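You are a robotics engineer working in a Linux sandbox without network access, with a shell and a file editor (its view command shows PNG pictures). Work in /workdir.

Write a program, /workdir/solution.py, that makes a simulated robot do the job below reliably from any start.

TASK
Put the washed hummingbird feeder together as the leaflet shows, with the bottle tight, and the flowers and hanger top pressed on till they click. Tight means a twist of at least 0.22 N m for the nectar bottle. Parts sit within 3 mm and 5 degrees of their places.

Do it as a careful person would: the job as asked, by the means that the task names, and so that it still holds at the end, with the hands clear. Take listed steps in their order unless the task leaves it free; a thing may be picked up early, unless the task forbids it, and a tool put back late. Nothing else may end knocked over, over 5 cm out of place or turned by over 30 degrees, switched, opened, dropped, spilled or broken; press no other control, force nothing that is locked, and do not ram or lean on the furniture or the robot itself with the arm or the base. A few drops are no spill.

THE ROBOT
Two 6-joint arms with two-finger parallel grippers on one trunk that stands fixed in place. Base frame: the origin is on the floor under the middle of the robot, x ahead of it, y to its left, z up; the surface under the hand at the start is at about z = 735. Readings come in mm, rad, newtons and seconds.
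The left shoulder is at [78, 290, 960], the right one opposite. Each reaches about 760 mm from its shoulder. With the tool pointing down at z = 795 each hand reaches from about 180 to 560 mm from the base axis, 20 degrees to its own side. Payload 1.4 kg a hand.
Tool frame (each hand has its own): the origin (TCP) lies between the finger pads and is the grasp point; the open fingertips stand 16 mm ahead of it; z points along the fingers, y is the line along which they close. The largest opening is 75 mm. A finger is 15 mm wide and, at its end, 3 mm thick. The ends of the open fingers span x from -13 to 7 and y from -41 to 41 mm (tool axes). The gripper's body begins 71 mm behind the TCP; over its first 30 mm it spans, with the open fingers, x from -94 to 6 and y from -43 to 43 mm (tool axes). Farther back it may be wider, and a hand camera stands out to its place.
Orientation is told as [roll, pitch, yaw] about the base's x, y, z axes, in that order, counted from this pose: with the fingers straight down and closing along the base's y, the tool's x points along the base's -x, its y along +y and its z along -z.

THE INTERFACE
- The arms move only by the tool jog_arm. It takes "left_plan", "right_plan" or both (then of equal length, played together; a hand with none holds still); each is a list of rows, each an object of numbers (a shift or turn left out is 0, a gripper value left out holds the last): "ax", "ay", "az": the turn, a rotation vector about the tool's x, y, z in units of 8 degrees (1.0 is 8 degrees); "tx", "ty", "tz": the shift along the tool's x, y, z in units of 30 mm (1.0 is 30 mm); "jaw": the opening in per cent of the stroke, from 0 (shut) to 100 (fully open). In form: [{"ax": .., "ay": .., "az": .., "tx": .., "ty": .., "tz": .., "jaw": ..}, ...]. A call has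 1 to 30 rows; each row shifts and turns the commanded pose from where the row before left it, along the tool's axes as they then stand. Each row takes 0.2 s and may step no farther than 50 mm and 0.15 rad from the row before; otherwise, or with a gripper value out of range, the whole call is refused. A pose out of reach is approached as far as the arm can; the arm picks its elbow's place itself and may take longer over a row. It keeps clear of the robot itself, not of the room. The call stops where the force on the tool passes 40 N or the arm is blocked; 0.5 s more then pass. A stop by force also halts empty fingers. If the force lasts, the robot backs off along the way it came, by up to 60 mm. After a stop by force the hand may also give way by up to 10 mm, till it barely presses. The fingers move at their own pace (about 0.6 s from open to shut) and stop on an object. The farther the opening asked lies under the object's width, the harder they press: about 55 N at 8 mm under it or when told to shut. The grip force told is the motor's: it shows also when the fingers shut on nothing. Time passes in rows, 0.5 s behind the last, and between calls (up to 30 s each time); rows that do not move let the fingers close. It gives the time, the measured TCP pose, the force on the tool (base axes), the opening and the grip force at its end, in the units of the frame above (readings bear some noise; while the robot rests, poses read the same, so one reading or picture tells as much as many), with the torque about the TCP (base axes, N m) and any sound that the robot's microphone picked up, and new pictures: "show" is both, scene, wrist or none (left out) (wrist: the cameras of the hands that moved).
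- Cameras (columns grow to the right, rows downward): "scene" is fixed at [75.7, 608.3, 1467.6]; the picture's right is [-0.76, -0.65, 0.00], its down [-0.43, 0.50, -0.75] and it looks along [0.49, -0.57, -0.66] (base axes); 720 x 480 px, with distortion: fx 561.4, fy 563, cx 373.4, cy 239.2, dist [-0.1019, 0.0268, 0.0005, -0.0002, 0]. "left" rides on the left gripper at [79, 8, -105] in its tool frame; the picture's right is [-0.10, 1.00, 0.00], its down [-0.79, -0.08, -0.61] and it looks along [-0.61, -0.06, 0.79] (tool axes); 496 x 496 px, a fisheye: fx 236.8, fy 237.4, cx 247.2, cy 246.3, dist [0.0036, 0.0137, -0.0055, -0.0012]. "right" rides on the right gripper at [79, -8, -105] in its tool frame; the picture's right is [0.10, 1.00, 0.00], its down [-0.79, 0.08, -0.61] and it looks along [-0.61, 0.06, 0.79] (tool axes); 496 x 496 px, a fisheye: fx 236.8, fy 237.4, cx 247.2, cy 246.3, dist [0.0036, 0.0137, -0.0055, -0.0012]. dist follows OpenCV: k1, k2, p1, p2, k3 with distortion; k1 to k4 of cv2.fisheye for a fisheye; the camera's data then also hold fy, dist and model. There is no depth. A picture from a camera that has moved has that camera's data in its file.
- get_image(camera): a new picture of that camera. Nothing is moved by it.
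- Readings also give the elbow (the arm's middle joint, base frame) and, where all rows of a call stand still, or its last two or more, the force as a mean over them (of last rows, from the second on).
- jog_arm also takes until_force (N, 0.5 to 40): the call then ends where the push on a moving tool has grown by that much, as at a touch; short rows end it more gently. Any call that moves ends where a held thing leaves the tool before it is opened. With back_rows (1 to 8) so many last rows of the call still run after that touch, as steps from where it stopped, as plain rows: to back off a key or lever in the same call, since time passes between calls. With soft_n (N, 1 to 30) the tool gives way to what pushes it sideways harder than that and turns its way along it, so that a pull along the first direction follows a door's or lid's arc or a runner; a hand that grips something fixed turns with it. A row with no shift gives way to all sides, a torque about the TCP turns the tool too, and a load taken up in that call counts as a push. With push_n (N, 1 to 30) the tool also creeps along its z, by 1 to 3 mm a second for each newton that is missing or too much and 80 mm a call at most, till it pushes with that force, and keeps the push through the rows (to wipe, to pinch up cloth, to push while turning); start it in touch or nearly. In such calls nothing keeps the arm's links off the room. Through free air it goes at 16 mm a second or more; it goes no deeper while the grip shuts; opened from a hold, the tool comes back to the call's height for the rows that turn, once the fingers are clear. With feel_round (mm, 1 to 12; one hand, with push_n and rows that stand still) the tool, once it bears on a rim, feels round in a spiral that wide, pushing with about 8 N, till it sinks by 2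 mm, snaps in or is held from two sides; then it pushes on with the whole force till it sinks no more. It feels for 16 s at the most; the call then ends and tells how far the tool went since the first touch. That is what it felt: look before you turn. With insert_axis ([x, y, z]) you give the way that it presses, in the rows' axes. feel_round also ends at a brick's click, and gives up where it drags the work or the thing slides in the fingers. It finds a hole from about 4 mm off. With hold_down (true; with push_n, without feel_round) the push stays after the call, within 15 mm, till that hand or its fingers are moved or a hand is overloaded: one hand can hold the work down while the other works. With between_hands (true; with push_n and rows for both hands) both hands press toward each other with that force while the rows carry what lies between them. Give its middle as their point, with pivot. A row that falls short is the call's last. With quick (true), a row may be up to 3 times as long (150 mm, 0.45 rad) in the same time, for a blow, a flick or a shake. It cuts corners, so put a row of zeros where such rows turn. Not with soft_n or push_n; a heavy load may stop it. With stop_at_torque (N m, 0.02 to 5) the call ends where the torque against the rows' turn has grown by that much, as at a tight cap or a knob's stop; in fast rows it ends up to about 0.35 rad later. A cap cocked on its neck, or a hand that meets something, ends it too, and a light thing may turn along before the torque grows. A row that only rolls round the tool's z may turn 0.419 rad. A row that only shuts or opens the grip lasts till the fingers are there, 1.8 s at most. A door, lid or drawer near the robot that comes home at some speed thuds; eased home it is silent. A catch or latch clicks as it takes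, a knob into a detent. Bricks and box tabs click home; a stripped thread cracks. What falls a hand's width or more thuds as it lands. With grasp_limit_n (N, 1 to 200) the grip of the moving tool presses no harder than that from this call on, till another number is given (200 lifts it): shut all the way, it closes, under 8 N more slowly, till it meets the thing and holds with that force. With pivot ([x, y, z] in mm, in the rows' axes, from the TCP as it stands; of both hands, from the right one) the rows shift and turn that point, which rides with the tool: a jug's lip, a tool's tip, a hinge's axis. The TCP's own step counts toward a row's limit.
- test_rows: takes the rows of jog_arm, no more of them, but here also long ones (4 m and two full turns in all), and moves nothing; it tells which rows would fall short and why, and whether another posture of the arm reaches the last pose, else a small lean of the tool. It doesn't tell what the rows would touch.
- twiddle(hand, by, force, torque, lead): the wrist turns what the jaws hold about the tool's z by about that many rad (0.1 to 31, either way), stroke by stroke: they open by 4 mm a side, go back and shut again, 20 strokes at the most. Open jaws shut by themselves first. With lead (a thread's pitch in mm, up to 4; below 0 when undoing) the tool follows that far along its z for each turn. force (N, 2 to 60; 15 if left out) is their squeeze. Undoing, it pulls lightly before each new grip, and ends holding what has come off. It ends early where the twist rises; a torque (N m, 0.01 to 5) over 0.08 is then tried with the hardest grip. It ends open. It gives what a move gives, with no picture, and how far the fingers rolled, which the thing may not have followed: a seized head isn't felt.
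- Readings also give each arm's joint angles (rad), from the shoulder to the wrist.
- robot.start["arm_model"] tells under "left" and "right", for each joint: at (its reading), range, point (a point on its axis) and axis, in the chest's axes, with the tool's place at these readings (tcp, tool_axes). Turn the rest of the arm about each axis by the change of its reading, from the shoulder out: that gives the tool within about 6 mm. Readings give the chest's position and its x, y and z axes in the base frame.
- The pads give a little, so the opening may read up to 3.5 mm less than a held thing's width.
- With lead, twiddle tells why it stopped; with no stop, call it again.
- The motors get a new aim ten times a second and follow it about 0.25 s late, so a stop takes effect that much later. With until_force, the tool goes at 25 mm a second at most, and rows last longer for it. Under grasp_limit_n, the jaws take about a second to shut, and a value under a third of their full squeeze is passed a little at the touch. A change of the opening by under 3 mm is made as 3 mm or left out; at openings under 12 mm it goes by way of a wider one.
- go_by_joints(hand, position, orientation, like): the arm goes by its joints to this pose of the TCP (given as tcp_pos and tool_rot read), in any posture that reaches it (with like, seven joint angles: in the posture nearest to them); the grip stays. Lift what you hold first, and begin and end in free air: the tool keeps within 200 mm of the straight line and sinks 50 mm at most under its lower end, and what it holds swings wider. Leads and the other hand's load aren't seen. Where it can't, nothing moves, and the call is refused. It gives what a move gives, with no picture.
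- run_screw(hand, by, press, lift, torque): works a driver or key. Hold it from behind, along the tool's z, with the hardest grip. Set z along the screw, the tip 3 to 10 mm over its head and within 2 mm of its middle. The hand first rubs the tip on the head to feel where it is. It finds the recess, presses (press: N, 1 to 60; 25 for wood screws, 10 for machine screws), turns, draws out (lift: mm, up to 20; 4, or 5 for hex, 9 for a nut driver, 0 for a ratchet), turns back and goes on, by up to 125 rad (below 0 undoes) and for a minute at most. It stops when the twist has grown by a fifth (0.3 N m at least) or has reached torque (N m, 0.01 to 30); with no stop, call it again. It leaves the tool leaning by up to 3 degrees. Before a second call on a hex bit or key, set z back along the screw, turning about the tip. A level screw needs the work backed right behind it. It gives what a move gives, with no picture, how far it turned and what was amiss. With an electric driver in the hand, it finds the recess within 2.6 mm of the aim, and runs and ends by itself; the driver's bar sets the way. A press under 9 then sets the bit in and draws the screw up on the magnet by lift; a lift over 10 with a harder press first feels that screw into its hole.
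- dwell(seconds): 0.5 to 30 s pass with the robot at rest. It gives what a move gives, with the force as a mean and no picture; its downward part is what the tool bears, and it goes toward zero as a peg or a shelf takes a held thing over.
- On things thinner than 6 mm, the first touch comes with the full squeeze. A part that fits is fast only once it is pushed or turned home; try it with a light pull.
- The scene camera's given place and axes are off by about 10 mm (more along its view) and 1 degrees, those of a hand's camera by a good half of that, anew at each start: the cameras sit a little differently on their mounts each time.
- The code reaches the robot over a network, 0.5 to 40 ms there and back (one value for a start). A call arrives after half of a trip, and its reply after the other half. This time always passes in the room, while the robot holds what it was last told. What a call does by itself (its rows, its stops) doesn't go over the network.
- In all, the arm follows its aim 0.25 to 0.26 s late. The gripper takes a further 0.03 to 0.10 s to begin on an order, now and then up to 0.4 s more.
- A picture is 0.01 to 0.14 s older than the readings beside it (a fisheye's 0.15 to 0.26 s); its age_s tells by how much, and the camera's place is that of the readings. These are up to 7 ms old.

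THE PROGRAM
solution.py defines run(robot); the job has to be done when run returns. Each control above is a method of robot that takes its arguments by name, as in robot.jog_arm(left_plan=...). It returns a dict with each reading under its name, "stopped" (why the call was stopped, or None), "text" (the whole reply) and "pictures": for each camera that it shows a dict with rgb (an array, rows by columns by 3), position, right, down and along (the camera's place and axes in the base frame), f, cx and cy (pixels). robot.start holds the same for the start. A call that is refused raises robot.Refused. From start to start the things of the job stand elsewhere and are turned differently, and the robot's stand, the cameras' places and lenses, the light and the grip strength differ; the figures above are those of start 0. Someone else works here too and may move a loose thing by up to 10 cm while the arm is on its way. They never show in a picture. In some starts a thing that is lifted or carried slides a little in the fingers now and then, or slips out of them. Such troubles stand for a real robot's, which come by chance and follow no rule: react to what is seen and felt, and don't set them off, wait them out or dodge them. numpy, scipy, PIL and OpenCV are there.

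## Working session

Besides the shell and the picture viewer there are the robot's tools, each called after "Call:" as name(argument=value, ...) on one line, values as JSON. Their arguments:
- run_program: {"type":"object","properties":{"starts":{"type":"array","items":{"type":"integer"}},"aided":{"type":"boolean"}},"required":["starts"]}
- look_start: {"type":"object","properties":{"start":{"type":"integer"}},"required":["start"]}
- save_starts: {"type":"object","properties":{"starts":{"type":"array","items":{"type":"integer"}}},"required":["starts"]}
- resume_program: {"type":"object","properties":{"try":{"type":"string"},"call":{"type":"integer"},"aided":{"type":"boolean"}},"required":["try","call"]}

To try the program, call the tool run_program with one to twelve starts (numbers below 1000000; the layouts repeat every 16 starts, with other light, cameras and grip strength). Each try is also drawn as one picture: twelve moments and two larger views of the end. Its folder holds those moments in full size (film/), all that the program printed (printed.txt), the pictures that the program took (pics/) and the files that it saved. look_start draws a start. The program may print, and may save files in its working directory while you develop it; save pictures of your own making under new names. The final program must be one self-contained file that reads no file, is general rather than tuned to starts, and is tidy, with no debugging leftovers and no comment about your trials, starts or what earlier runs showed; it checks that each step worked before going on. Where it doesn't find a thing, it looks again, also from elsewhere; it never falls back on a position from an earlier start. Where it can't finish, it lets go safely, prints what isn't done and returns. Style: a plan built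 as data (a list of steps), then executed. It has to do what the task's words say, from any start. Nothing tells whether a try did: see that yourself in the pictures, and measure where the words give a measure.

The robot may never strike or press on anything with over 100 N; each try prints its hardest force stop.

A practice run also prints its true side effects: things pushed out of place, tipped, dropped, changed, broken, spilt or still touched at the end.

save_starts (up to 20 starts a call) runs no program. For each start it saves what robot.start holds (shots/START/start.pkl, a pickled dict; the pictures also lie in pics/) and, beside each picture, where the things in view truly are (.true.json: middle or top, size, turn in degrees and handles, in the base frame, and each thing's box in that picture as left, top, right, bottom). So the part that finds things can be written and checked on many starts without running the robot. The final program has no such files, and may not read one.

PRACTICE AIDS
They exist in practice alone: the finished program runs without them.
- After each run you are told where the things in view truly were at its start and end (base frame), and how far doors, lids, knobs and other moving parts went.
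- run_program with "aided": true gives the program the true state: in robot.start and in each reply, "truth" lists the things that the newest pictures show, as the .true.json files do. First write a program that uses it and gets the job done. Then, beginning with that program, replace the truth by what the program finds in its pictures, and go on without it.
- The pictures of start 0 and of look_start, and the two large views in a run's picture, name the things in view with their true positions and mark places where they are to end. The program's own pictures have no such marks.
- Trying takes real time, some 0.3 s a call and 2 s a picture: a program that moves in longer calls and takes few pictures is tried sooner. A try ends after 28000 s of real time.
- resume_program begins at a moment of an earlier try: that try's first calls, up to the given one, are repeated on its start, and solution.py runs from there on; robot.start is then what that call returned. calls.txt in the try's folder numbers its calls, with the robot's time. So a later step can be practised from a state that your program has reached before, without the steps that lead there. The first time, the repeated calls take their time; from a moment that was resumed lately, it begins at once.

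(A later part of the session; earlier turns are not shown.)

```bash
cd /workdir; cat dev/src/f_plan.py dev/src/h_start.py
```

```text
from g_find import *  # dev
# ---------------------------------------------------------------------------
# Choosing grips and ways
# ---------------------------------------------------------------------------

# Where a part can be pinched: the middle, the width, the closing axis (None: any level one),
# how far the fingertips may pass the middle, and the cost of that pinch.
Pinch = namedtuple("Pinch", "middle width axis depths cost")
PINCHES = {
    "dish": [Pinch(42 * Z, 21.8, None, (10, 14), 0)],
    "perch": [Pinch(8.5 * Z, 15.9, Y, (2, 3.5, 5), 0), Pinch(10.5 * Z, 15.9, X, (1.5, 3), 1.5), Pinch(7.5 * Z, 15, Z, (2, 5), 1),
              Pinch((29.1, 0, 3.4), 37.4, Y, (1.5,), 4), Pinch((29.1, 12, 3.4), 6.8, X, (1.5,), 5), Pinch((29.1, -12, 3.4), 6.8, X, (1.5,), 5)],
    "cover": [Pinch(17 * Z, 38, None, (1, 2.5, 4), 0)],
    "flower": [Pinch(14 * Z, 28.3, None, (3, 5, 7), 0), Pinch(5 * Z, 18, None, (1.5, 3, 4.5), 0.5)],
    "bottle": [Pinch(98 * Z, 55, None, (10, 16), 0), Pinch(72 * Z, 55, None, (10, 16), 0.3)],
    "hanger": [Pinch(4.5 * Z, 55, None, (0, 1, 2.5), 0)],
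}
# How a part can be let go on flat ground: axis and angle of its tilt, the tilt that it falls to, the cost.
DROPS = {
    "perch": [(Y, 0, 0, 0), (Y, -20, 0, 1), (Y, 20, 0, 1), (X, -20, 0, 1), (X, 20, 0, 1), (Y, -90, -90, 1), (Y, -110, -90, 2)],
    "cover": [(Y, 0, 0, 0)],
    "flower": [(Y, 0, 0, 0), (Y, 65, 65, 0.5), (Y, 90, 65, 1), (Y, 98, 65, 1.5), (Y, 105, 65, 3)],
    "bottle": [(Y, 0, 0, 1), (Y, 90, 90, 1)],
    "hanger": [(Y, 0, 0, 0), (Y, 30, 0, 1), (Y, 55, 0, 2)],
}
Grips = namedtuple("Grips", "poses widths costs")
Leg = namedtuple("Leg", "cost arm pick put width goal")  # tool poses; goal is None where the part is set down on the way
SLACK = 14  # how much wider than a part the fingers open
LIFT = 30.0
REGRIP = 3.0  # the cost of setting a part down on the way
SITE_RADIUS = 122.0
TURNS = {**FOLD, "dish": 1}  # like positions that are as good as each other


@lru_cache(None)
def grips(kind):
    """Tool poses in the part's frame, but for those that its symmetry repeats."""
    rows = []
    for pinch in PINCHES[kind]:
        axes = about(2, rad(np.arange(0, 360 / TURNS[kind], 15))) @ Y if pinch.axis is None else [pinch.axis, -pinch.axis]
        for y, depth in itertools.product(axes, pinch.depths):
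            z = -Z if abs(y[2]) < 0.5 else X
            R = np.c_[np.cross(y, z), y, z] @ about(1, rad(np.arange(0, 360, 5)))
            poses = frame(R, pinch.middle - R @ [1 - 0.5 * depth, 0, TIP - depth])
            room = SHAPES[kind].distance(apply(poses, hand_skin(int(pinch.width) + 5))).min(1)
            cost = pinch.cost + 0.6 * (1 - depth / max(pinch.depths))
            rows += [(T, pinch.width, cost) for T in poses[room > 1]]
    return Grips(*map(np.array, zip(*rows)))


def spins(kind, pose):
    """The poses that look like this one; for a round part, one of them has its y axis level."""
    first = np.arctan2(pose[2, 1], pose[2, 0]) if kind in ROUND else 0
    return pose @ frame(about(2, first + 2 * np.pi * np.arange(TURNS[kind]) / TURNS[kind]))


def strain(arm, poses):
    """What it costs the arm to be near its limits; infinite beyond them."""
    q = inverse(shift(-arm.root - arm.flaws[12:]) @ poses) - arm.flaws[:6]
    free = np.minimum(q - LOWEST, HIGHEST - q).min(-1)
    free[free > 0.05] = arm.leeway(q[free > 0.05])
    cost = 12 * np.maximum(0.3 - free, 0) + 3 * np.maximum(1.0 - q[..., 2], 0) ** 2 + 0.3 * q[..., 4] ** 2 + 0.05 * q[..., 5] ** 2
    return np.where(free > 0.05, cost, np.inf)


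def crowding(room):
    """What it costs the hand to have so little room; infinite where it has none."""
    return np.where(room > 1.2, 0.3 * np.maximum(4 - room, 0) + 0.04 * np.maximum(12 - room, 0), np.inf)


def backed(poses, by=LIFT):
    """Where a hand comes from to reach these poses."""
    return shift(by * unit(Z - poses[..., :3, 2])) @ poses


def rough_effort(arm, kind, poses, ground, hover=None):
    """For each pose of a part on bare ground and each grip, the arm's strain and the hand's height over the ground.

    With hover, the hand comes straight down from that height."""
    options = grips(kind)
    heights = np.einsum("ni,gij->ngj", poses[:, 2], options.poses)
    room = np.zeros(heights.shape[:2])
    for width in np.unique(options.widths):
        points, g = hand_skin(int(width + SLACK)), options.widths == width
        room[:, g] = (heights[:, g, :3] @ points[ConvexHull(points).vertices].T).min(-1) + heights[:, g, 3] - np.reshape(ground, (-1, 1))
    n, g = np.nonzero(room > 1.2)
    tools, cost = poses[n] @ options.poses[g], np.full(room.shape, np.inf)
    cost[n, g] = strain(arm, tools) + 0.3 * strain(arm, backed(tools) if hover is None else shift(Z * hover) @ tools)
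    return cost, room


def effort(world, arm, kind, poses, ignore, hover=None):
    """What it costs to have the hand on a part amid everything else, for each of its poses and each grip."""
    options, cost = grips(kind), rough_effort(arm, kind, poses, TABLE_TOP, hover)[0]
    for back, slack, weight in ((0, SLACK, 1), (0, 3, 0), (12, SLACK, 0)):
        for width in np.unique(options.widths):
            pairs = np.argwhere((cost < np.inf) & (options.widths == width))
            for first in range(0, len(pairs), 200):
                n, g = pairs[first:first + 200].T
                room = world.room(backed(poses[n] @ options.poses[g], back), hand_skin(int(width + slack)), ignore, most=12)
                cost[n, g] += crowding(room if weight else np.where(room > 1.2, 12, 0))
    return cost


def elbow_room(world, part, p):
    """How far a part, with its middle over these points, is from the others and from the mat's edge."""
    room = abs(world.off_mat(p)) + 12
    for other in world.parts:
        if other is not part:
            room = np.minimum(room, norm((p - other.middle)[:, :2], axis=1) - other.shape.radius)
    return room - part.shape.radius


def free_spots(world, part):
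    """Places to set a part down: between the arms, and near and far for each of them."""
    p = np.mgrid[300:640:10, -440:441:10, :1].reshape(3, -1).T.astype(float)
    p[:, 2] = world.ground(p)
    room = np.minimum(elbow_room(world, part, p), norm(p - world.site[:3, 3], axis=1) - SITE_RADIUS + 25 - part.shape.radius)
    wishes = [(320, 0), (330, 240), (330, -240), (500, 270), (500, -270)]
    costs = [norm(p[:, :2] - wish, axis=1) + 3 * np.maximum(45 - room, 0) + 1e4 * (room < 15) for wish in wishes]
    return np.unique([p[cost.argmin()] for cost in costs if cost.min() < 1e4], axis=0)


def stops(world, part):
    """Ways to set a part down: its pose when let go, the cost, which rest it comes to, and whether that is the same."""
    kind, rows = part.kind, []
    for spot, (axis, tilt, rest, cost), yaw in itertools.product(free_spots(world, part), DROPS[kind], range(0, 360, 15)):
        for spin in (0, 180) if kind in ROUND and tilt else (0,):
            R = about(2, rad(yaw)) @ rot(axis * rad(tilt)) @ about(2, rad(spin))
            at = np.r_[-(R @ part.shape.middle)[:2], -(part.shape.corners @ R[2]).min()]
            rows.append((frame(R, spot + at), cost, (*spot, rest, yaw * (rest != 0 or kind not in ROUND)), tilt == rest))
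    poses, costs, rests, stays = map(np.array, zip(*rows))
    return poses, costs, np.unique(rests, axis=0, return_inverse=True)[1].ravel(), stays


def plan_leg(world, arms, part, goals=(), hover=LIFT, shake=0.0):
    """The first move on the cheapest way of a part to one of the goals; with no goals, to any free spot.

    shake varies the costs, so that another try takes another grip."""
    kind, options = part.kind, grips(part.kind)
    own = options.costs + shake * np.random.default_rng(int(1000 * shake)).random(len(options.costs))
    sources = spins(kind, part.pose)
    ends = np.array([pose for goal in goals for pose in spins(kind, goal)]).reshape(-1, 4, 4)
    picks = {arm: effort(world, arm, kind, sources, [part]) + own for arm in arms}
    if min(cost.min() for cost in picks.values()) == np.inf:
        return None
    puts = {arm: effort(world, arm, kind, ends, world.carried(part), hover) + 0.035 * np.degrees(np.arccos(-options.poses[:, 2, 2])) for arm in arms}
    exact = {arm: np.ones(len(ends), bool) for arm in arms}

    def cheapest():
        while True:
            totals = np.array([picks[arm].min(0) + puts[arm].min(0, initial=np.inf) for arm in arms])
            a, g = np.unravel_index(totals.argmin(), totals.shape)
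            if totals[a, g] == np.inf:
                return None
            arm = arms[a]
            n = puts[arm][:, g].argmin()
            if exact[arm][n]:
                goal = n // TURNS[kind] if n < len(goals) * TURNS[kind] else None
                return Leg(totals[a, g], arm, sources[picks[arm][:, g].argmin()] @ options.poses[g], ends[n] @ options.poses[g], options.widths[g], goal)
            puts[arm][n], exact[arm][n] = effort(world, arm, kind, ends[n:n + 1], [part])[0] + costs[n - len(ends)], True

    leg = cheapest()
    if kind not in DROPS or (leg and leg.cost < 1.5 * REGRIP):
        return leg
    poses, costs, rests, stays = stops(world, part)
    there = {}
    for arm in arms:
        cost, room = rough_effort(arm, kind, poses, world.ground(poses[:, :3, 3]))
        there[arm] = cost + crowding(room)
    onward = np.full(rests.max() + 1, np.inf)  # the cost from each rest on
    for _ in range(3):
        for arm in arms:
            finish = np.vstack([puts[arm], there[arm] + (costs + onward[rests])[:, None]]).min(0)
            np.minimum.at(onward, rests[stays], REGRIP + (there[arm][stays] + own + finish).min(1))
    costs = costs + (onward[rests] if len(goals) else 0)
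    ends = np.concatenate([ends, poses])
    for arm in arms:
        puts[arm], exact[arm] = np.vstack([puts[arm], there[arm] + costs[:, None]]), np.r_[exact[arm], np.zeros(len(poses), bool)]
    return cheapest()


def drag_way(world, part):
    """Shifts, cell by cell, that take a part over the ground to a free place within easy reach."""
    cell = 5.0
    p = part.middle + np.mgrid[-50:51, -70:71, :1].reshape(3, -1).T * cell
    p = p[world.ground(p) <= world.ground(part.middle)]
    room = np.minimum(elbow_room(world, part, p), LEAFLET.distance(apply(inv(world.mat), p)) - part.shape.radius)
    far = world.stretch(p)
    toll = 1 + 0.3 * np.maximum(22 - room, 0) + 0.1 * np.maximum(far - 690, 0)
    links = KDTree(p).sparse_distance_matrix(KDTree(p), 2.3 * cell).multiply(toll)
    start = norm(p - part.middle, axis=1).argmin()
    cost, before = dijkstra(links, indices=start, return_predecessors=True)
    cost += 20 * (np.maximum(abs(far - 450) - 150, 0) + np.maximum(32 - room, 0) + np.maximum(25 - norm(p - p[start], axis=1), 0))
    way = [cost.argmin()]
    while way[0] != start:
        way.insert(0, before[way[0]])
    return p[way] - p[start]


def crown(part):
    """The middle of what is highest on a part."""
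    p = apply(part.pose, part.shape.corners)
    top = p[p[:, 2] > p[:, 2].max() - 0.08 * part.shape.radius]
    return np.r_[(top.min(0) + top.max(0))[:2] / 2, p[:, 2].max()]


def plan_drag(world, part, way):
    """The arm, and the pose in which its shut fingertips can bear on the part's crown all along the way."""
    tips = box((-4.3, 6), (-2.5, 2.5), (TIP,))
    azimuth, lean, roll = rad(np.mgrid[-20:21:10, 0:66:2.5, -90:91:45].reshape(3, -1))
    found = []
    for arm in world.arms:
        R = upright(azimuth + np.arctan2(*(part.middle - arm.root)[1::-1]), lean, roll)
        p = apply(frame(R), tips)
        low = np.exp((p[..., 2:].min(1, keepdims=True) - p[..., 2:]) / 0.3)
        poses = frame(R, crown(part) - (p * low).sum(1) / low.sum(1))
        cost = strain(arm, shift(Z * 25) @ poses) + 0.3 * lean + world.shake * world.rng.random(len(poses))
        for move in way[[0, len(way) // 2, -1]]:
            T = shift(move - 4 * Z) @ poses
            cost += strain(arm, T) + crowding(world.room(T, hand_skin(0), [part]))
        found.append((cost.min(), arm, poses[cost.argmin()]))
    cost, arm, pose = min(found, key=lambda option: option[0])
    log("drag", part.kind, part.middle, arm.name, cost, way[-1], angle(pose[:3, 2], -Z), pose[:3, 0], arm.joints(pose).round(2).tolist())  # dev
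    if cost == np.inf:
        raise Mishap(f"the {part.kind} is out of reach")
    return arm, pose


def resting_place(world, arm):
    """The best pose in which to set the held part down, with the grip as it is."""
    part = arm.held
    if part is world.dish:
        poses = world.site @ frame(about(2, rad(np.arange(0, 360, 15))))
        costs = np.zeros(len(poses))
    else:
        poses, costs = stops(world, part)[:2]
        poses, costs = np.concatenate([spins(part.kind, pose) for pose in poses]), np.repeat(costs, TURNS[part.kind])
    tools = poses @ inv(arm.in_hand)
    costs = costs + strain(arm, tools) + strain(arm, shift(Z * 20) @ tools)
    for k in np.argsort(costs)[:3000]:
        if costs[k] < np.inf and world.room(tools[k:k + 1], hand_skin(round(arm.width + SLACK)), world.feeder + [part])[0] > 1:
            return poses[k]
    raise Mishap(f"there is no place for the {part.kind}")


def raised(arm, q, rise, pull):
    """Joint angles for the hand higher up and nearer to the shoulder; where they are out of reach, the shoulder alone lifts it."""
    T = arm.tool(q)
    straight = arm.joints(shift(Z * rise + pull * unit((arm.root - T[:3, 3]) * [1, 1, 0])) @ T)
    return next((p for p in (straight, q - np.eye(6)[1] * rise / 400) if rise > 0 and arm.leeway(p) > min(arm.leeway(q), 0.03)), q)


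def route(world, arm, goal):
    """Joint angles that take the hand, and what it holds, to the goal clear of everything."""
    ends, points, carried = np.array([arm.q, arm.joints(goal)]), hand_skin(round(arm.width)), []
    if arm.held:
        carried = world.carried(arm.held)
        points = np.vstack([points, *(apply(arm.in_hand @ inv(arm.held.pose) @ part.pose, part_skin(part.kind)) for part in carried)])
    tools = arm.tool(ends)
    rooms = world.room(tools, points, carried)
    lead = (tools[:, 2, 3] - tools[:, 2, 3].min()) * (rooms > 24)  # an end that is high and free needs less of a rise
    best, most = None, -np.inf
    for rise, pull in ((0, 0), (30, 0), (30, 20), (70, 10), (70, 50), (130, 30), (130, 90), (190, 120)):
        first, last = (raised(arm, q, rise - ahead, pull) for q, ahead in zip(ends, lead))
        legs = ((ends[0], first, 18), (first, last, 30), (last, ends[1], 18))
        path = np.vstack([sweep(a, b, pace) for a, b, pace in legs if pace == 30 or (a != b).any()])
        checked = np.vstack([(np.vstack([arm.q, path[:-1]]) + path) / 2, path])
        poses = arm.tool(checked)
        need = np.min([room + 0.25 * norm(gap(T, poses) * [1, 1, 1, 100, 100, 100], axis=1) for room, T in zip(rooms, tools)], 0) - 3
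        room = world.room(poses, points, carried)
        spare = (room - np.minimum(need, 22)).min()
        if spare > most and (room > np.minimum(need - 6, 6)).all() and arm.leeway(checked).min() > min(arm.leeway(ends[0]), 0) - 0.03:
            best, most = path, spare
        if most > 0:
            break
    if best is None:
        raise Mishap("there is no clear way")
    return best


def home(arm):
    return frame(DOWN, (240, 450 * arm.side, 975))


def is_home(arm):
    return norm(gap(arm.pose, home(arm))[:3]) < 40


def go(world, arm, goal):
    """Takes the hand to the goal, with the other one out of the way."""
    for each in sorted(world.arms, key=lambda each: each is arm):
        if each.adrift and world.room(each.pose[None], hand_skin(round(each.width)), [each.held])[0] > 10:
            each.anchor()
        if each is arm or not is_home(each):
            each.travel(route(world, each, goal if each is arm else home(each)))
from f_plan import *  # dev
# ---------------------------------------------------------------------------
# Getting to know the arms: each looks at the dish from many postures
# ---------------------------------------------------------------------------


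def find_mount(arm, picture):
    """Corrects the camera's place on the hand by where it sees the open fingers."""
    lever = np.eye(6)
    lever[:3, 3:] = np.cross(np.eye(3), arm.mount[:3, 3])
    fit = best_fit([View(picture, arm.mount)], make_hand(round(arm.width)), np.eye(4), lever @ spread(5, 0.5) @ lever.T, 8)
    if fit.score > 0.5:
        arm.mount = inv(fit.pose) @ arm.mount
    log("mount", arm.name, fit.score, gap(np.eye(4), fit.pose))  # dev


def search_dish(view, doubt):
    """The dish's pose, sought all over the middle of the table; doubt is the camera's error in degrees."""
    starts = [shift(x, y, MAT_TOP) @ turn(Z * rad(yaw)) for x in range(410, 720, 70) for y in range(-280, 281, 70) for yaw in (0, 30)]
    fit = max((fit_shape([view], SHAPES["dish"], T, spread((25, 25, 6 * doubt), (doubt, doubt, 10))) for T in starts), key=lambda f: f.score)
    log("search", fit.score, fit.count, fit.pose[:3, 3])  # dev
    if fit.score > 0.33 and fit.count > 100:
        return frame(about(2, heading(fit.pose)), (*fit.pose[:2, 3], MAT_TOP))


def find_dish(robot, world):
    picture = robot.get_image(camera="scene")["pictures"]["scene"]
    dish = search_dish(View(picture, camera_pose(picture)), 0.8)
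    for y, arm in itertools.product((150, 0, 250), world.arms):
        if dish is None:
            go(world, arm, frame(upright(rad(-25 * arm.side), rad(35)), (430, y * arm.side, 970)))
            dish = search_dish(arm.look(), 3)
    if dish is None:
        raise Mishap("the dish was not found")
    world.dish.pose, world.mat = dish, shift(dish[:3, 3] - 50 * X)


def vantages(world, arm, count):
    """Tool poses from which the camera sees the dish, as unlike in the joints as can be, the most ordinary first."""
    low = max(world.floor, MAT_TOP) + 40
    place = world.rng.uniform((270, -170, low), (620, 430, low + 130), (40000, 3)) * (1, arm.side, 1)
    azimuth, lean, roll = world.rng.uniform((-0.7, -0.2, -np.pi), (0.7, 1, np.pi), (len(place), 3)).T
    T = frame(upright(azimuth + np.arctan2(*(place - arm.root).T[1::-1]), lean, roll), place)
    eye = T @ arm.mount
    seen = apply(inv(eye), [world.dish.middle])[:, 0]
    good = (abs(unit(seen)[:, 0]) < 0.45) & (abs(unit(seen)[:, 1] + 0.45) < 0.17) & (seen[:, 2] > 150)
    good &= (unit(eye[:, :3, 3] - world.dish.middle)[:, 2] > 0.5) & (arm.leeway(arm.joints(T)) > 0.15)
    T = T[good][np.argsort(np.maximum(norm(seen[good], axis=1), 340), kind="stable")[:500]]
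    T = T[world.room(T, hand_skin(75)) > 20]
    q = arm.joints(T) * [2.5, 2, 2, 1.5, 1.5, 0.7]
    chosen = [np.argmin(norm(q - np.median(q, 0), axis=1))] if len(T) else []
    while 0 < len(chosen) < count:
        chosen.append(np.argmax(norm(q[:, None] - q[chosen], axis=2).min(1)))
    order = chosen[:1]
    while left := [k for k in chosen if k not in order]:
        order.append(min(left, key=lambda k: norm(q[k] - q[order[-1]])))
    return T[order]


def solve_flaws(arm, mount, rounds):
    """Sets the arm's flaws so that all sightings (joint angles, dish from the camera) of each round agree.

    The first round's dish fixes the frame; a later one may lie a little off. Gives its pose and the worst misfit."""
    q, seen, number = map(np.array, zip(*[(*sighting, k) for k, (_, sightings) in enumerate(rounds) for sighting in sightings]))
    noise = np.repeat([1, rad(0.3)], 3) * np.maximum(norm(seen[:, :3, 3], axis=1, keepdims=True) / 300, 1)

    def unpack(x):
        moves = np.r_[0, 0, 0, x[21:]].reshape(-1, 3) @ np.diag([6, 6, 0, 0, 0, rad(2)])[[0, 1, 5]]
        dishes = np.array([nudge(dish, move) for (dish, _), move in zip(rounds, moves)])
        return USUAL_FLAWS + x[:15] * FLAW_SPREAD, nudge(np.eye(4), x[15:21] * np.repeat([0.7, rad(0.3)], 3)) @ mount, dishes

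    def misfit(x):
        flaws, camera, dishes = unpack(x)
        return np.r_[(gap(dishes[number], arm.tool(q, flaws) @ camera @ seen) / noise).ravel(), x]

    result = least_squares(misfit, np.zeros(18 + 3 * len(rounds)), loss="soft_l1")
    arm.flaws, arm.mount, dishes = unpack(result.x)
    S["res"] = result.fun[:6 * len(q)].reshape(-1, 6)  # dev
    return dishes[-1], abs(result.fun[:6 * len(q)]).max()


def calibrate(world, arm):
    """Adds a round of sightings of the dish, where it now stands, to what is known of the arm."""
    before = arm.flaws, arm.mount
    dish = frame(about(2, heading(world.dish.pose)), (*world.dish.pose[:2, 3], MAT_TOP))
    sightings, found, worst = [], dish, 0
    arm.jaws(WIDEST)
    for pose in vantages(world, arm, 8):
        with suppress(Mishap):
            go(world, arm, pose)
        view = arm.look()
        screen(view, world, world.dish)
        doubt = (spread(20, 4), 30) if len(sightings) < 3 and not arm.rounds else (spread(8, 2), 10)
        fit = best_fit([view], SHAPES["dish"], found, *doubt)
        log("  sighting", fit.score, fit.count, gap(found, fit.pose), round(norm(view.pose[:3, 3] - dish[:3, 3])))  # dev
        if fit.score > 0.4 and fit.count > 200:
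            sightings.append((arm.q, inv(view.pose) @ fit.pose))
            found, worst = solve_flaws(arm, before[1], arm.rounds + [(dish, sightings)])
    log("flaws", arm.name, len(sightings), worst, str(S["res"].std(0)), str(np.degrees(arm.flaws[:6])), arm.flaws[12:], gap(dish, found))  # dev
    if len(sightings) < 5 or worst > 7:
        arm.flaws, arm.mount = before
        raise Mishap(f"the {arm.name} hand's sightings of the dish do not agree")
    arm.rounds.append((dish, sightings))
    world.put(world.dish, found)
```

```bash
cd /workdir; cat dev/src/i_look.py dev/src/k_job.py
```

```text
from h_start import *  # dev
# ---------------------------------------------------------------------------
# Looking: over the table, at one part, at what a hand holds, at the feeder
# ---------------------------------------------------------------------------

# Hand places for a look over the table: x, y to the arm's side, z, azimuth to that side, lean.
LOOKOUTS = [(330, 400, 935, 10, 15), (520, 400, 935, 10, 35), (510, 110, 935, -20, 35), (330, 110, 935, -25, 15)]
FAR_LOOKOUTS = [(630, 250, 860, 0, 40), (610, 420, 860, 10, 40)]


def lookouts(arm, places, middle, rng=None):
    for place in places:
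        x, y, z, azimuth, lean = place + (rng.uniform(-1, 1, 5) * (40, 90, 0, 30, 8) if rng else np.zeros(5))
        pose = frame(upright(rad(azimuth * arm.side), rad(lean)), (x, middle + y * arm.side, z))
        while arm.leeway(arm.joints(pose)) < 0.08 and pose[0, 3] > 250:
            pose = shift(10 * unit((arm.root - pose[:3, 3]) * [1, 1, 0])) @ pose
        yield pose


def survey(world):
    """Finds the mat and the parts, with both hands' cameras from above."""
    views, dish = [], world.dish.pose
    grey = apply(dish, np.mgrid[-120:121:8, -120:121:8, :1].reshape(3, -1).T)
    for arm in world.arms[::-1]:
        own = []
        for pose in lookouts(arm, LOOKOUTS, dish[1, 3]):
            with suppress(Mishap):
                go(world, arm, pose)
            own.append(arm.look())
        colours = [view.sample(view.rgb, view.project(grey[view.sees(grey)])[None])[0] for view in own if view.sees(grey).any()]
        arm.white = np.median(np.vstack(colours), axis=0)
        for view in own:
            view.balance(arm.white)
        views += own
    world.mat, world.floor = find_mat(views, dish), TABLE_TOP
    for view in views:
        take_stock(world, view, recheck=world.loose())
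    world.missed = apply(world.mat, (MAT_HALF[0], 0, 0))
    seek(world, LOOKS)
    log("mat", world.mat[:3, 3], np.degrees(heading(world.mat)), missing(world))  # dev


def missing(world):
    return [kind for kind, looks in LOOKS.items() if sum(part.kind == kind for part in world.parts) < looks.count]


def seek(world, kinds):
    """Looks from new places, beginning near where a part was last missed, until no part of these kinds is missing."""
    places = [(arm, pose) for arm in world.arms for pose in lookouts(arm, LOOKOUTS + FAR_LOOKOUTS, world.mat[1, 3], world.rng)]
    near = world.missed
    while places and set(kinds) & set(missing(world)):
        arm, pose = places.pop(int(np.argmin([norm((pose[:3, 3] - near)[:2]) for _, pose in places])))
        if world.room(pose[None], hand_skin(75))[0] > 20:
            arm.jaws(WIDEST)
            go(world, arm, pose)
            take_stock(world, arm.look())


def look_at(world, arm, part):
    """Sees a loose part afresh, and what lies round it; tells whether it is still there."""
    part.merit, view = -np.inf, arm.look()
    take_stock(world, view, recheck=[part])
    if part.merit == -np.inf:
        screen(view, world, part)
        fit = best_fit([view], part.shape, part.pose, spread(6, 4) + spread(0, (0, 0, 20 * (part.kind in ROUND)), part.pose), 12)
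        log("  by edges", part.kind, fit.score, fit.count, gap(part.pose, fit.pose))  # dev
        if fit.score > 0.42 and fit.count > 60:
            note(world, Part(part.kind, fit.pose, fit.score - 0.3), view.pose[:3, 3])
        else:
            world.forget(part)
    return part in world.parts


def see(world, arm, part):
    """Sees the feeder or a loose part afresh."""
    if part is world.dish:
        see_feeder(world, arm.look(), part)
    elif not look_at(world, arm, part):
        raise Mishap(f"the {part.kind} is gone from its place")


def sight_line(view, part):
    """Axes whose z runs from the camera to the part."""
    return swing(Z, unit(part.middle - view.pose[:3, 3]))


def follow_part(world, view, part, axes):
    """Brings a part's pose up to date. One view hardly tells its distance, so that is kept unless it has plainly slid."""
    screen(view, world, part)
    spin = spread(0, (0, 0, 12 * (part.kind in ROUND)), part.pose)
    near = best_fit([view], part.shape, part.pose, spread((1.5, 1.5, 0.15), 2, sight_line(view, part)) + spin, 3)
    far = best_fit([view], part.shape, part.pose, spread((4, 1, 4), (2, 10, 2), axes) + 4 * spin, 5)
    fit = far if far.score > near.score + 0.1 else near
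    log("    follow", part.kind, near.score, far.score, near.count, gap(part.pose, fit.pose))  # dev
    if fit.score < 0.25:
        raise Mishap(f"the {part.kind} is not where it should be")
    part.pose = fit.pose


def see_closely(world, arm, part):
    """Refines the pose of the feeder or a loose part that the fingers are near."""
    view = arm.look()
    if part is world.dish:
        see_feeder(world, view, part)
    else:
        follow_part(world, view, part, arm.pose)
    sketch(view, [(part.shape, part.pose)], "close")  # dev


def see_held(world, arm, view):
    arm.held.pose = arm.pose @ arm.in_hand
    follow_part(world, view, arm.held, arm.pose)
    arm.in_hand = inv(arm.pose) @ arm.held.pose


def see_feeder(world, view, base, spun=False):
    """Brings the feeder's pose up to date, and that of one of its parts with the most care."""
    screen(view, world, *world.feeder)
    whole = Shape.joined([(part.shape, inv(base.pose) @ part.pose) for part in world.feeder])
    fit = best_fit([view], whole, base.pose, spread(3, (0.7, 0.7, 15 if spun else 2)), 8 if spun else 4)
    if fit.score < 0.4:
        starts = [shift(x, y, 0) @ base.pose @ turn(Z * rad(yaw))
                  for x, y in itertools.product((-70, -35, 0, 35, 70), repeat=2) for yaw in (0, 25, -25)]
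        fit = max([fit] + [fit_shape([view], whole, T, spread((15, 15, 3), (1, 1, 10))) for T in starts], key=lambda f: f.score)
    log("    feeder", fit.score, fit.count, gap(base.pose, fit.pose))  # dev
    if fit.score < 0.3:
        raise Mishap("the feeder is not where it should be")
    world.put(base, fit.pose)
    if len(world.feeder) > 1:
        screen(view, world, base)
        fine = fit_shape([view], base.shape, base.pose, spread(0.5, (0.2, 0.2, 0.5)), search=False)
        log("    fine", fine.score, fine.count, gap(base.pose, fine.pose))  # dev
        if fine.score > 0.4:
            world.put(base, fine.pose)
from j_hands import *  # dev
# ---------------------------------------------------------------------------
# The job
# ---------------------------------------------------------------------------

FAR = 670.0  # parts farther out than this are dragged nearer first


def burdens(world, part):
    """The loose parts that lie over a part."""
    raised = apply(shift(np.outer((8, 16, 24, 32), Z)) @ part.pose, part_skin(part.kind)).reshape(-1, 3)
    return [other for other in world.loose() if other is not part and other.shape.distance(apply(inv(other.pose), raised)).min() < 1.5]


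def move(world, part, goals=(), seats=(), hover=LIFT, first=True):
    """Takes a part one leg on its way, or else what lies over it; tells whether there was a way."""
    if first and any(move(world, other, first=False) for other in burdens(world, part)):
        return True
    if part.failures > 2 or world.stretch(part.middle) > FAR:
        return False
    leg = plan_leg(world, world.arms, part, goals, hover, world.shake)
    if leg:
        log("leg", part.kind, part.middle, part.tilt, leg.arm.name, leg.cost, leg.goal, leg.put[:3, 3], angle(leg.pick[:3, 2], -Z), angle(leg.put[:3, 2], -Z))  # dev
        pose = leg.put @ inv(leg.pick) @ part.pose
        part.failures += 1
        take(world, leg, part)
        part.failures = 0
        pose = aligned(part.kind, pose, leg.put @ leg.arm.in_hand)
        if seats and leg.goal is not None:
            fit_on(world, leg.arm, seats[leg.goal], pose)
        else:
            set_down(world, leg.arm, pose)
    return bool(leg)


def in_the_way(world, place):
    """The loose parts that the feeder needs the room of, if it stands at the place."""
    return [part for part in world.loose() if norm((apply(part.pose, part.shape.corners) - place)[:, :2], axis=1).min() < SITE_RADIUS]


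def choose_site(world):
    """A place between the arms, at the mat's near edge, with few parts in the way."""
    sites = [world.mat @ shift(72 - MAT_HALF[0], y, 0) for y in np.arange(-200, 201, 5)]
    middle = np.mean([arm.root + arm.flaws[12:] for arm in world.arms], axis=0)
    return min(sites, key=lambda T: len(in_the_way(world, T[:3, 3])) + ((T[1, 3] - middle[1]) / 45) ** 2)


def handy_pegs(world, dish):
    """The free pegs that point toward the robot, if the dish had this pose."""
    return [k for k in world.free_seats("perch") if (dish @ turn(Z * k * np.pi / 3))[0, 0] < -0.4]


def dish_is_ready(world):
    there = norm(gap(world.dish.pose, world.site)[:3]) < 30
    return not world.free_seats("perch") or (there and handy_pegs(world, world.dish.pose))


def set_dish(world):
    """Stands the dish at the site, with free pegs toward the robot."""
    for part in in_the_way(world, world.site[:3, 3]):
        if move(world, part):
            return
    goals = [world.site @ turn(Z * rad(30 + 60 * k)) for k in range(6)]
    most = max(len(handy_pegs(world, goal)) for goal in goals)
    if not move(world, world.dish, [goal for goal in goals if len(handy_pegs(world, goal)) == most]):
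        drag(world, world.dish)


def install(world, kind):
    """Brings one part of the kind onto the feeder, or nearer to that."""
    if not world.loose(kind):
        seek(world, [kind])
    for part in in_the_way(world, world.dish.pose[:3, 3]):
        if part.kind != kind and move(world, part):
            return
    numbers = handy_pegs(world, world.dish.pose) if kind == "perch" else world.free_seats(kind)
    seats = [(kind, number) for number in numbers]
    parts = sorted(world.loose(kind), key=lambda part: norm(part.middle - world.dish.middle))
    if not parts:
        raise Mishap(f"no {kind} is to be seen")
    if not any(move(world, part, [world.seat(*seat) for seat in seats], seats, JOINTS[kind].ledge + 24) for part in parts):
        drag(world, parts[0])


def recover(world):
    """Has both hands empty and clear of the parts."""
    for arm in world.arms:
        if arm.held and arm.width > 5:
            lift(arm, 40)
            set_down(world, arm, resting_place(world, arm))
        elif arm.held or world.room(arm.pose[None], hand_skin(round(arm.width)))[0] < 8:
            world.forget(arm.held)
            let_go(world, arm)


def get_to_know(world):
    """Calibrates the arms on the dish where it first stands, and takes stock of the table."""
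    world.floor = UNSEEN
    for arm in world.arms:
        arm.rounds = []
        go(world, arm, home(arm))
    find_dish(world.arms[0].robot, world)
    for arm in world.arms:
        calibrate(world, arm)
    survey(world)
    world.site = choose_site(world)
    world.surveyed = True


def fine_tune(world):
    """Calibrates an arm again, in the low postures in which it is to work."""
    calibrate(world, min((arm for arm in world.arms if len(arm.rounds) < 2), key=is_home))


Step = namedtuple("Step", "name done act tries")


def fitting(name, kind, tries):
    return Step(name, lambda world: not world.free_seats(kind), lambda world: install(world, kind), tries)


PLAN = [
    Step("find the parts", lambda world: world.surveyed, get_to_know, 4),
    Step("set the dish ready", dish_is_ready, set_dish, 20),
    Step("tune the arms to the work", lambda world: all(len(arm.rounds) > 1 for arm in world.arms), fine_tune, 6),
    fitting("put the six perches on their pegs", "perch", 40),
    fitting("put the cover on the dish", "cover", 12),
    fitting("click the six flowers onto the cover", "flower", 50),
    fitting("set the bottle on the post", "bottle", 15),
    Step("screw the bottle tight", lambda world: world.tight, tighten, 30),
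    fitting("click the hanger top onto the bottle", "hanger", 15),
]


def execute(world):
    """Always works on the first step that is not done, until none is left or one has used up its tries."""
    left = {step.name: step.tries for step in PLAN}
    while step := next((step for step in PLAN if not step.done(world)), None):
        if not left[step.name]:
            break
        left[step.name] -= 1
        checkpoint(world, step.name)  # dev
        try:
            recover(world)
            step.act(world)
            world.shake = 0.0
        except Mishap as mishap:
            print(f"{step.name}: {mishap}")
            log("MISHAP", mishap)  # dev
            world.shake += 0.4


def run(robot):
    world = World([Arm(robot, name) for name in ("left", "right")])
    for arm in world.arms:
        find_mount(arm, robot.start["pictures"][arm.name])
    execute(world)
    for arm in world.arms:
        go(world, arm, home(arm))
    for step in PLAN:
        if not step.done(world):
            print("Not done:", step.name)
```

```bash
cd /workdir; cat dev/src/j_hands.py; cat dev/devlog.py
```

```text
from i_look import *  # dev
# ---------------------------------------------------------------------------
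# Taking, setting down and fitting
# ---------------------------------------------------------------------------

SIDESTEP = np.array([0.012, 0, 0, 0, 0.025, 0.04])  # more than the friction holds back the joints that a hop does not move


def opening(width):
    return min(width + SLACK, WIDEST)


def usable(world, arm, pose, width, ignore):
    """Whether the arm reaches the pose and the hand has room there."""
    return arm.leeway(arm.joints(pose)) > 0 and world.room(pose[None], hand_skin(round(width)), ignore)[0] > -0.5


def take(world, leg, part):
    """Picks the part up as planned, led by what the hand's camera shows on the way."""
    arm, planned = leg.arm, part.pose
    grip = inv(planned) @ leg.pick

    def pick():
        return aligned(part.kind, part.pose, planned) @ grip

    arm.jaws(opening(leg.width))
    go(world, arm, backed(leg.pick))
    see(world, arm, part)
    log("  found", gap(leg.pick, pick()))  # dev
    if norm(gap(leg.pick, pick()) * [1, 1, 1, 50, 50, 50]) > 15 or not usable(world, arm, pick(), opening(leg.width), [part]):
        raise Mishap(f"the {part.kind} lies otherwise than it seemed to")
    log("  raw", gap(part.pose, part.seen)[:3])  # dev
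    if part is not world.dish:
        part.pose = shift(np.clip(gap(part.seen, part.pose)[:3] / 2, -1.5, 1.5)) @ part.seen
    arm.glide(backed(pick(), 14), 7)
    arm.settle(backed(pick(), 14), 1.5, 3)
    arm.glide(pick(), 4)
    for _ in range(3):
        arm.settle(pick(), 1.0, 4)
        see_closely(world, arm, part)
        log("  at", gap(arm.pose, pick()))  # dev
        if norm(gap(arm.pose, pick())[:3]) < 2:
            break
    arm.in_hand = inv(arm.pose) @ part.pose
    arm.jaws(0)
    log("  width", arm.width, leg.width)  # dev
    if not -5 < arm.width - leg.width < 3:
        raise Mishap(f"the fingers missed the {part.kind}")
    arm.held = part
    lift(arm, 25)
    if part is not world.dish:
        view = arm.look()
        see_held(world, arm, view)
        sketch(view, [(part.shape, part.pose)], "held")  # dev


def lift(arm, height):
    """Raises the hand straight up, as far as it reaches."""
    path = arm.joints(line(arm.pose, shift(Z * height) @ arm.pose, 6))
    arm.follow(path[np.cumprod(arm.leeway(path) > -0.03) > 0])


def let_go(world, arm):
    """Opens the fingers and backs off."""
    arm.held = None
    arm.jaws(opening(arm.width))
    path = arm.joints(line(arm.pose, backed(arm.pose, 35), 7))
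    arm.follow(path[np.cumprod(arm.leeway(path) > -0.03) > 0])


def set_down(world, arm, pose):
    """Sets the held part down at the pose."""
    part, carried = arm.held, world.carried(arm.held)
    go(world, arm, shift(Z * 20) @ pose @ inv(arm.in_hand))
    view = arm.look()
    if part is world.dish:
        world.put(part, arm.pose @ arm.in_hand)
        see_feeder(world, view, part)
        arm.in_hand = inv(arm.pose) @ part.pose
    else:
        see_held(world, arm, view)
    take_stock(world, view, held=part)
    pose = aligned(part.kind, pose, part.pose)
    if world.room(pose[None], part_skin(part.kind), carried)[0] < -1.5 or not usable(world, arm, pose @ inv(arm.in_hand), arm.width, carried):
        raise Mishap(f"there is no room to set the {part.kind} down")
    arm.settle(shift(Z * 12) @ pose @ inv(arm.in_hand), 1.5, 3)
    arm.glide(shift(Z * -3) @ pose @ inv(arm.in_hand), 3)
    world.put(part, pose)
    let_go(world, arm)
    see(world, arm, part)


def bear_down(arm, point, force):
    """Presses the point of the tool down, up to the force or a click."""
    clicks, step = arm.clicks, np.clip(force / 3, 2, 3)
    for _ in range(14):
        arm.command([arm.aim + arm.lead(-step * Z, point) * k / 2 for k in (1, 2)])
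        log("    press", arm.force, arm.pose[:3, 3])  # dev
        if arm.clicks > clicks or arm.force[2] > force:
            break


def drag(world, part):
    """Draws a part to where it can be pinched, stretch by stretch, with the shut fingertips bearing on its top."""
    part.failures = 0
    for _ in range(6):
        whole = drag_way(world, part)
        way = whole[np.cumprod(norm(whole, axis=1) < 75) > 0]
        arm, pose = plan_drag(world, part, way)
        pose, planned = shift(-crown(part)) @ pose, crown(part)
        arm.jaws(0)
        go(world, arm, shift(planned + 25 * Z) @ pose)
        see(world, arm, part)
        log("  found", crown(part) - planned, gap(part.pose, part.seen)[:3])  # dev
        if norm(crown(part) - planned) > 15:
            continue
        arm.glide(shift(crown(part) + 12 * Z) @ pose, 5)
        arm.settle(shift(crown(part) + 9 * Z) @ pose, 1.5, 3)
        see_closely(world, arm, part)
        arm.glide(shift(crown(part) - Z) @ pose, 3)
        bear_down(arm, crown(part), 3.5)
        start = arm.pose
        log("  bearing", gap(shift(crown(part)) @ pose, start))  # dev
        arm.follow(arm.joints(shift(way) @ start))
        log("  dragged", gap(start, arm.pose), arm.force)  # dev
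        sketch(arm.look(), [(part.shape, shift(gap(start, arm.pose)[:3]) @ part.pose)], "dragged")  # dev
        arm.command(sweep(arm.aim, arm.q, 10))
        world.put(part, shift(gap(start, arm.pose)[:3] * (1, 1, 0)) @ part.pose)
        lift(arm, 25)
        see(world, arm, part)
        if len(way) == len(whole):
            break


def stand_off(world, arm, seat, view=None):
    """Looks at the held part and its seat together; gives the seat, turned as the part is."""
    part, view = arm.held, view or arm.look()
    part.pose = arm.pose @ arm.in_hand
    see_feeder(world, view, world.base(part.kind))
    see_held(world, arm, view)
    sketch(view, [(part.shape, part.pose), (world.base(part.kind).shape, world.base(part.kind).pose, (0, 255, 255))], "fit")  # dev
    return aligned(part.kind, world.seat(*seat), part.pose), view


def hop(arm, move, height):
    """Shifts the command by a move while lifted. Each joint comes in from the same side, and so rests as it did before."""
    start = arm.tool(arm.aim)
    goal = move @ start
    top = max(start[2, 3], goal[2, 3]) + height
    over = [shift(Z * (top - T[2, 3])) @ T for T in (start, goal)]
    up, down = arm.joints(line(start, over[0], 8)), arm.joints(line(over[1], goal, 3))
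    above = arm.joints(over[1])
    arm.command(np.vstack([up, sweep(up[-1], above + SIDESTEP), above + SIDESTEP, above, above, down]))


def is_caught(world, arm, seat):
    """Whether the bottle's nut has taken the thread: a light pull then does not lift it off the post."""
    rest, start = arm.aim, arm.tool(arm.aim)
    arm.command(arm.joints(line(start, shift(Z * 26) @ start, 5)))
    goal, _ = stand_off(world, arm, seat)
    log("  pulled", gap(goal, arm.held.pose), arm.force)  # dev
    caught = gap(goal, arm.held.pose)[2] < JOINTS["bottle"].ledge + 3
    arm.command(sweep(arm.aim, rest, 4))
    return caught


def press(arm, point, force):
    """Bears down and eases off again; tells whether there was a click."""
    rest, clicks = arm.aim, arm.clicks
    with suppress(Mishap):
        bear_down(arm, point, force)
        arm.command(sweep(arm.aim, rest))
    return arm.clicks > clicks


def lower(world, arm, seat, goal):
    """Slides the held part down its peg."""
    part = arm.held
    for _ in range(4):
        miss = gap(part.pose, goal)
        miss[2] -= 3
        miss[3:] *= norm(miss[3:]) > rad(0.7 if part.kind == "cover" else 2)
        arm.glide(nudge(part.pose, miss) @ inv(arm.in_hand), 3)
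        goal, _ = stand_off(world, arm, seat)
        log("  lower", gap(goal, part.pose), arm.force)  # dev
        if gap(goal, part.pose)[2] < 2.5:
            break
    press(arm, part.middle, 2.5)


def goes_home(world, arm, seat, goal):
    """After a try at the peg: takes the held part home if it has gone on, and tells whether it has."""
    part, joint = arm.held, JOINTS[seat[0]]
    off = gap(goal, part.pose)
    if norm(off[:2]) > 4:
        return False
    if part.kind == "bottle":
        return is_caught(world, arm, seat)
    if off[2] > joint.ledge - 3:
        return False
    if joint.clicks:
        return press(arm, part.middle, 24)
    lower(world, arm, seat, goal)
    return True


def next_spot(missed):
    """Where, from its seeming place, the peg most likely is, after tries at these spots have missed it."""
    spots = np.mgrid[-14:15, -14:15].reshape(2, -1).T * 0.25
    odds = (1 + (spots ** 2).sum(1) / 4) ** -3
    for spot in missed:
        odds *= 1 - 0.85 * np.exp(-((spots - spot) ** 2).sum(1) / 0.8)
    return spots[(np.exp(-((spots[:, None] - spots) ** 2).sum(2)) @ odds).argmax()]


def line_up(world, arm, seat, hover):
    """Brings the held part to rest so high over its seat."""
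    part = arm.held
    for round_ in range(5):
        goal, _ = stand_off(world, arm, seat)
        log("  enter", round_, 0, gap(goal, part.pose), arm.force)  # dev
        if round_ == 0 and not usable(world, arm, goal @ inv(arm.in_hand), arm.width, [part]):
            raise Mishap(f"the {part.kind} cannot be fitted with this grip")
        miss = gap(part.pose, shift(Z * hover) @ goal)
        miss[3:] *= norm(miss[3:]) > rad(0.7 if part.kind == "cover" else 2.5) or round_ == 0
        if round_ == 4 or (round_ > 0 and norm(miss * [1, 1, 0.4, 25, 25, 25]) < 1.2):
            return miss
        hop(arm, nudge(part.pose, miss) @ inv(part.pose), 12)


def fit_on(world, arm, seat, pose):
    """Puts the held part on its seat, trying spot after spot till it sinks over the peg; pose is where it was planned to sit."""
    part, ledge = arm.held, JOINTS[seat[0]].ledge
    hover, depth = ledge + 4 + 6 * (part.kind == "cover"), ledge - 10
    go(world, arm, shift(Z * (ledge + 18)) @ pose @ inv(arm.in_hand))
    miss = line_up(world, arm, seat, hover) + np.r_[0, 0, depth - hover, 0, 0, 0]
    missed, aim = [], np.zeros(2)
    for _ in range(20):
        hop(arm, nudge(part.pose, miss) @ inv(part.pose), 12 + (hover - depth) * bool(missed))
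        goal, view = stand_off(world, arm, seat)
        log("  enter", 10 + len(missed), 1, gap(goal, part.pose), arm.force)  # dev
        landed = arm.aim
        if goes_home(world, arm, seat, goal):
            break
        if arm.aim is not landed:
            goal, view = stand_off(world, arm, seat)
        # It rests on the peg, and so its distance from the camera is known.
        along, excess = sight_line(view, part)[:, 2], gap(goal, part.pose)[2] - ledge
        if abs(excess) < 7 and (abs(excess) > 1.2 or not missed):
            part.pose = shift(-excess * along / along[2]) @ part.pose
            arm.in_hand = inv(arm.pose) @ part.pose
        miss = gap(part.pose, goal)
        missed.append(-miss[:2])
        chance = (missed[-1] - aim) * 0.35 * (norm(missed[-1] - aim) < 1.8 and len(missed) > 1)  # of the miss, this much will not repeat
        aim = next_spot(missed)
        miss[:3] = *(miss[:2] + aim + chance), 0
        miss[3:] *= norm(miss[3:]) > rad(0.7 if part.kind == "cover" else 2.5)
    else:
        raise Mishap(f"the {part.kind} does not go on")
    part.pose = shift(Z * THREAD * (part.kind == "bottle")) @ aligned(part.kind, world.seat(*seat), part.pose)
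    world.mounted[seat] = part
    let_go(world, arm)
    check_seat(world, arm, seat)


def check_seat(world, arm, seat):
    part, view = world.mounted[seat], arm.look()
    see_feeder(world, view, world.base(part.kind))
    follow_part(world, view, part, arm.pose)
    sketch(view, [(p.shape, p.pose) for p in world.feeder], "check")  # dev
    miss = gap(aligned(part.kind, world.seat(*seat), part.pose), part.pose)
    log("  seated", seat, miss)  # dev
    if part.kind in ("perch", "cover") and (norm(miss[:3]) > 2.2 or norm(miss[3:]) > rad(4)):
        del world.mounted[seat]
        raise Mishap(f"the {part.kind} does not sit right")


# ---------------------------------------------------------------------------
# Screwing the bottle down
# ---------------------------------------------------------------------------

STROKE = 105  # degrees
TIGHT = 0.29  # N m as read: the twist asked for, the wrist's friction and a margin


def plan_stroke(world):
    """The arm and its grip, from the bottle's foot, for the easiest stroke."""
    foot = shift(world.mounted["bottle", 0].pose[:3, 3])
    options, poses, found = grips("bottle"), foot @ frame(about(2, rad(np.arange(0, -360, -15)))), []
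    lean = np.degrees(np.arccos(-options.poses[:, 2, 2]))
    for arm in world.arms:
        cost = effort(world, arm, "bottle", poses, [world.mounted["bottle", 0]])
        cost = np.mean([np.roll(cost, -k, 0) for k in range(STROKE // 15 + 1)], axis=0) + options.costs + 0.04 * lean
        n, g = np.unravel_index(cost.argmin(), cost.shape)
        found.append((cost[n, g], arm, inv(foot) @ poses[n] @ options.poses[g]))
    cost, arm, grip = min(found, key=lambda option: option[0])
    log("stroke", arm.name, cost, grip[:3, 3], angle(grip[:3, 2], -Z))  # dev
    if cost == np.inf:
        raise Mishap("the bottle cannot be turned where it stands")
    return arm, grip


def twist(arm, foot, grip, step, force):
    """Grips the bottle, bears down on it and turns it through a stroke; tells whether it came up tight on the way."""
    arm.settle(foot @ grip, 1.2, 4)
    arm.jaws(0)
    if not 48 < arm.width < 60:
        raise Mishap("the fingers missed the bottle")
    idle, felt = arm.aim - arm.q, [0, 0]
    for _ in range(int(np.ceil(force / 4))):
        arm.command([arm.aim + arm.lead(-Z * force / np.ceil(force / 4), foot[:3, 3])])
    calm, pressed = arm.twist(foot[:3, 3]), arm.pose
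    for turned in np.arange(step, STROKE + 1, step):
        goal = foot @ turn(-Z * rad(turned)) @ inv(foot) @ pressed
        goal[2, 3] = arm.pose[2, 3] - PITCH * step / 360
        arm.glide(goal)
        felt.append(arm.twist(foot[:3, 3]) - calm / 2)
        log("    twist", turned, gap(goal, arm.pose), arm.force, arm.moment * 1000, felt[-1])  # dev
        tight = min(felt[-3:]) > TIGHT or felt[-1] > 2 * TIGHT
        if tight:
            break
    for _ in range(2):
        arm.command(sweep(arm.aim, arm.q + idle))
    arm.jaws(WIDEST)
    return tight


def tighten(world):
    """Runs the bottle down stroke by stroke. Once the dish turns along, it bears down so that the mat holds the dish."""
    bottle = world.mounted["bottle", 0]
    arm, grip = plan_stroke(world)
    arm.jaws(WIDEST)
    go(world, arm, backed(shift(bottle.pose[:3, 3]) @ grip, 45))
    see_feeder(world, arm.look(), world.dish)
    arm.glide(shift(bottle.pose[:3, 3]) @ grip, 6)
    down = False
    for _ in range(16):
        foot, before = shift(bottle.pose[:3, 3]), world.dish.pose
        tight = twist(arm, foot, grip, *((5, 26) if down else (STROKE / 5, 3)))
        turned = heading(arm.pose @ inv(grip))
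        arm.follow(arm.joints(foot @ frame(about(2, np.linspace(turned, 0, 2 + int(abs(turned) / 0.12)))) @ grip))
        view = arm.look()
        see_feeder(world, view, world.dish, spun=True)
        screen(view, world, bottle)
        fit = best_fit([view], bottle.shape, bottle.pose, spread((0.3, 0.3, 1.5), 0.3), 3)
        rise = gap(world.seat("bottle", 0), fit.pose)[2]
        bottle.pose = shift(Z * rise) @ world.seat("bottle", 0)
        sketch(view, [(p.shape, p.pose) for p in world.feeder], "screw")  # dev
        log("  stroked", tight, rise, fit.score, gap(before, world.dish.pose))  # dev
        world.tight = tight and down and rise < 2.5
        down = down or tight or abs(heading(inv(before) @ world.dish.pose)) > rad(6) or rise < 0.5
        if world.tight or norm(gap(world.site, world.dish.pose)[:2]) > 40:
            break
    let_go(world, arm)
"""Logging for development only."""
import numpy as np, pickle, os, time
np.set_printoptions(linewidth=250,suppress=True,precision=1)
S=dict(calls=0,pics=0,t=0,verbose=False,truth={},file=None,sk=0,quiet=False)
def fmt(a):
    if isinstance(a,(float,np.floating)): return f'{a:.2f}'
    if isinstance(a,np.ndarray):
        if a.shape==(6,) : return str(np.r_[a[:3],np.degrees(a[3:])].round(1)) if abs(a[3:]).max()<3.2 and S.get('gap',True) else str(a.round(2))
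        return str(a.round(1))
    return str(a)
def log(*a):
    line=f"[{S['calls']}] "+' '.join(map(fmt,a))
    if S['file'] is None:
        if not S['quiet']: print(line)
    else: S['file'].write(line+'\n'); S['file'].flush()
def extra(r): return {k:v for k,v in r.items() if not k.startswith(('left_','right_','chest','left joints','right joints')) and k not in('text','t','stopped','pictures','truth','arm_model','stops so far')}
def trace(arm,rows,options,r):
    h=arm.name
    if S['verbose'] or r['stopped'] or extra(r):
        log(f"    t={r['t']} {h} n={len(rows)} {options} p={arm.pose[:3,3].round(1)} F={r[h+'_ft_force']} M={r[h+'_moment']} w={r[h+'_width']} stop={r['stopped']} {extra(r)}")
def keep(name,thing):
    if S['file'] is not None: pickle.dump(thing,open(name+'.pkl','wb'))
def sketch(view,items,label=''):
    if S['file'] is None: return
    import dbg, cv2
    im=dbg.draw(view,items,size=(500,500),label=f"{S['calls']} "+label,pad=40); cv2.imwrite(f"v{S['calls']:04d}_{S['sk']%10}.jpg",im); S['sk']+=1
class Spy:
    """Counts calls and notes the truth."""
    def __init__(self,robot,first=0):
        self.__dict__.update(robot=robot,start=robot.start,Refused=robot.Refused); S['file']=open('log.txt','w'); S['calls']=first
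    def __getattr__(self,name):
        f=getattr(self.robot,name)
        def call(**k):
            r=f(**k); S['calls']+=1; S['t']=r.get('t')
            if r.get('pictures') and 'truth' in r: S['truth']=r['truth']
            return r
        return call
def keep_view(arm,picture,view):
    if S['file'] is not None: pickle.dump(dict(picture=picture,pose=view.pose,white=arm.white,hand=arm.pose,width=arm.width,arm=arm.name,truth=S['truth']),open(f"p{S['calls']:04d}.pkl",'wb'))
def checkpoint(world,name):
    """Saves the world so that a run can be resumed at this call."""
    log('==== STEP',name,'t',S['t'],'cpu',round(time.process_time()),'wall',round(time.time()-S.setdefault('t0',time.time())))
    if S['file'] is None: return
    robots=[a.robot for a in world.arms]
    for a in world.arms: a.robot=None
    pickle.dump(world,open(f"w{S['calls']:04d}.pkl",'wb'))
    for a,r in zip(world.arms,robots): a.robot=r
    if S.get("stop") and S["stop"](world,name): raise Stop
def restore(robot,run,call):
    world=pickle.load(open(f'/workdir/runs/{run}/w{call:04d}.pkl','rb')); spy=Spy(robot,call)
    for a in world.arms: a.robot=spy; a.read(robot.start)
    return world
class Stop(Exception): pass
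def upgrade(world):
    """old checkpoints"""
    world.surveyed=True
    for a in world.arms: a.adrift=True
    return world
```

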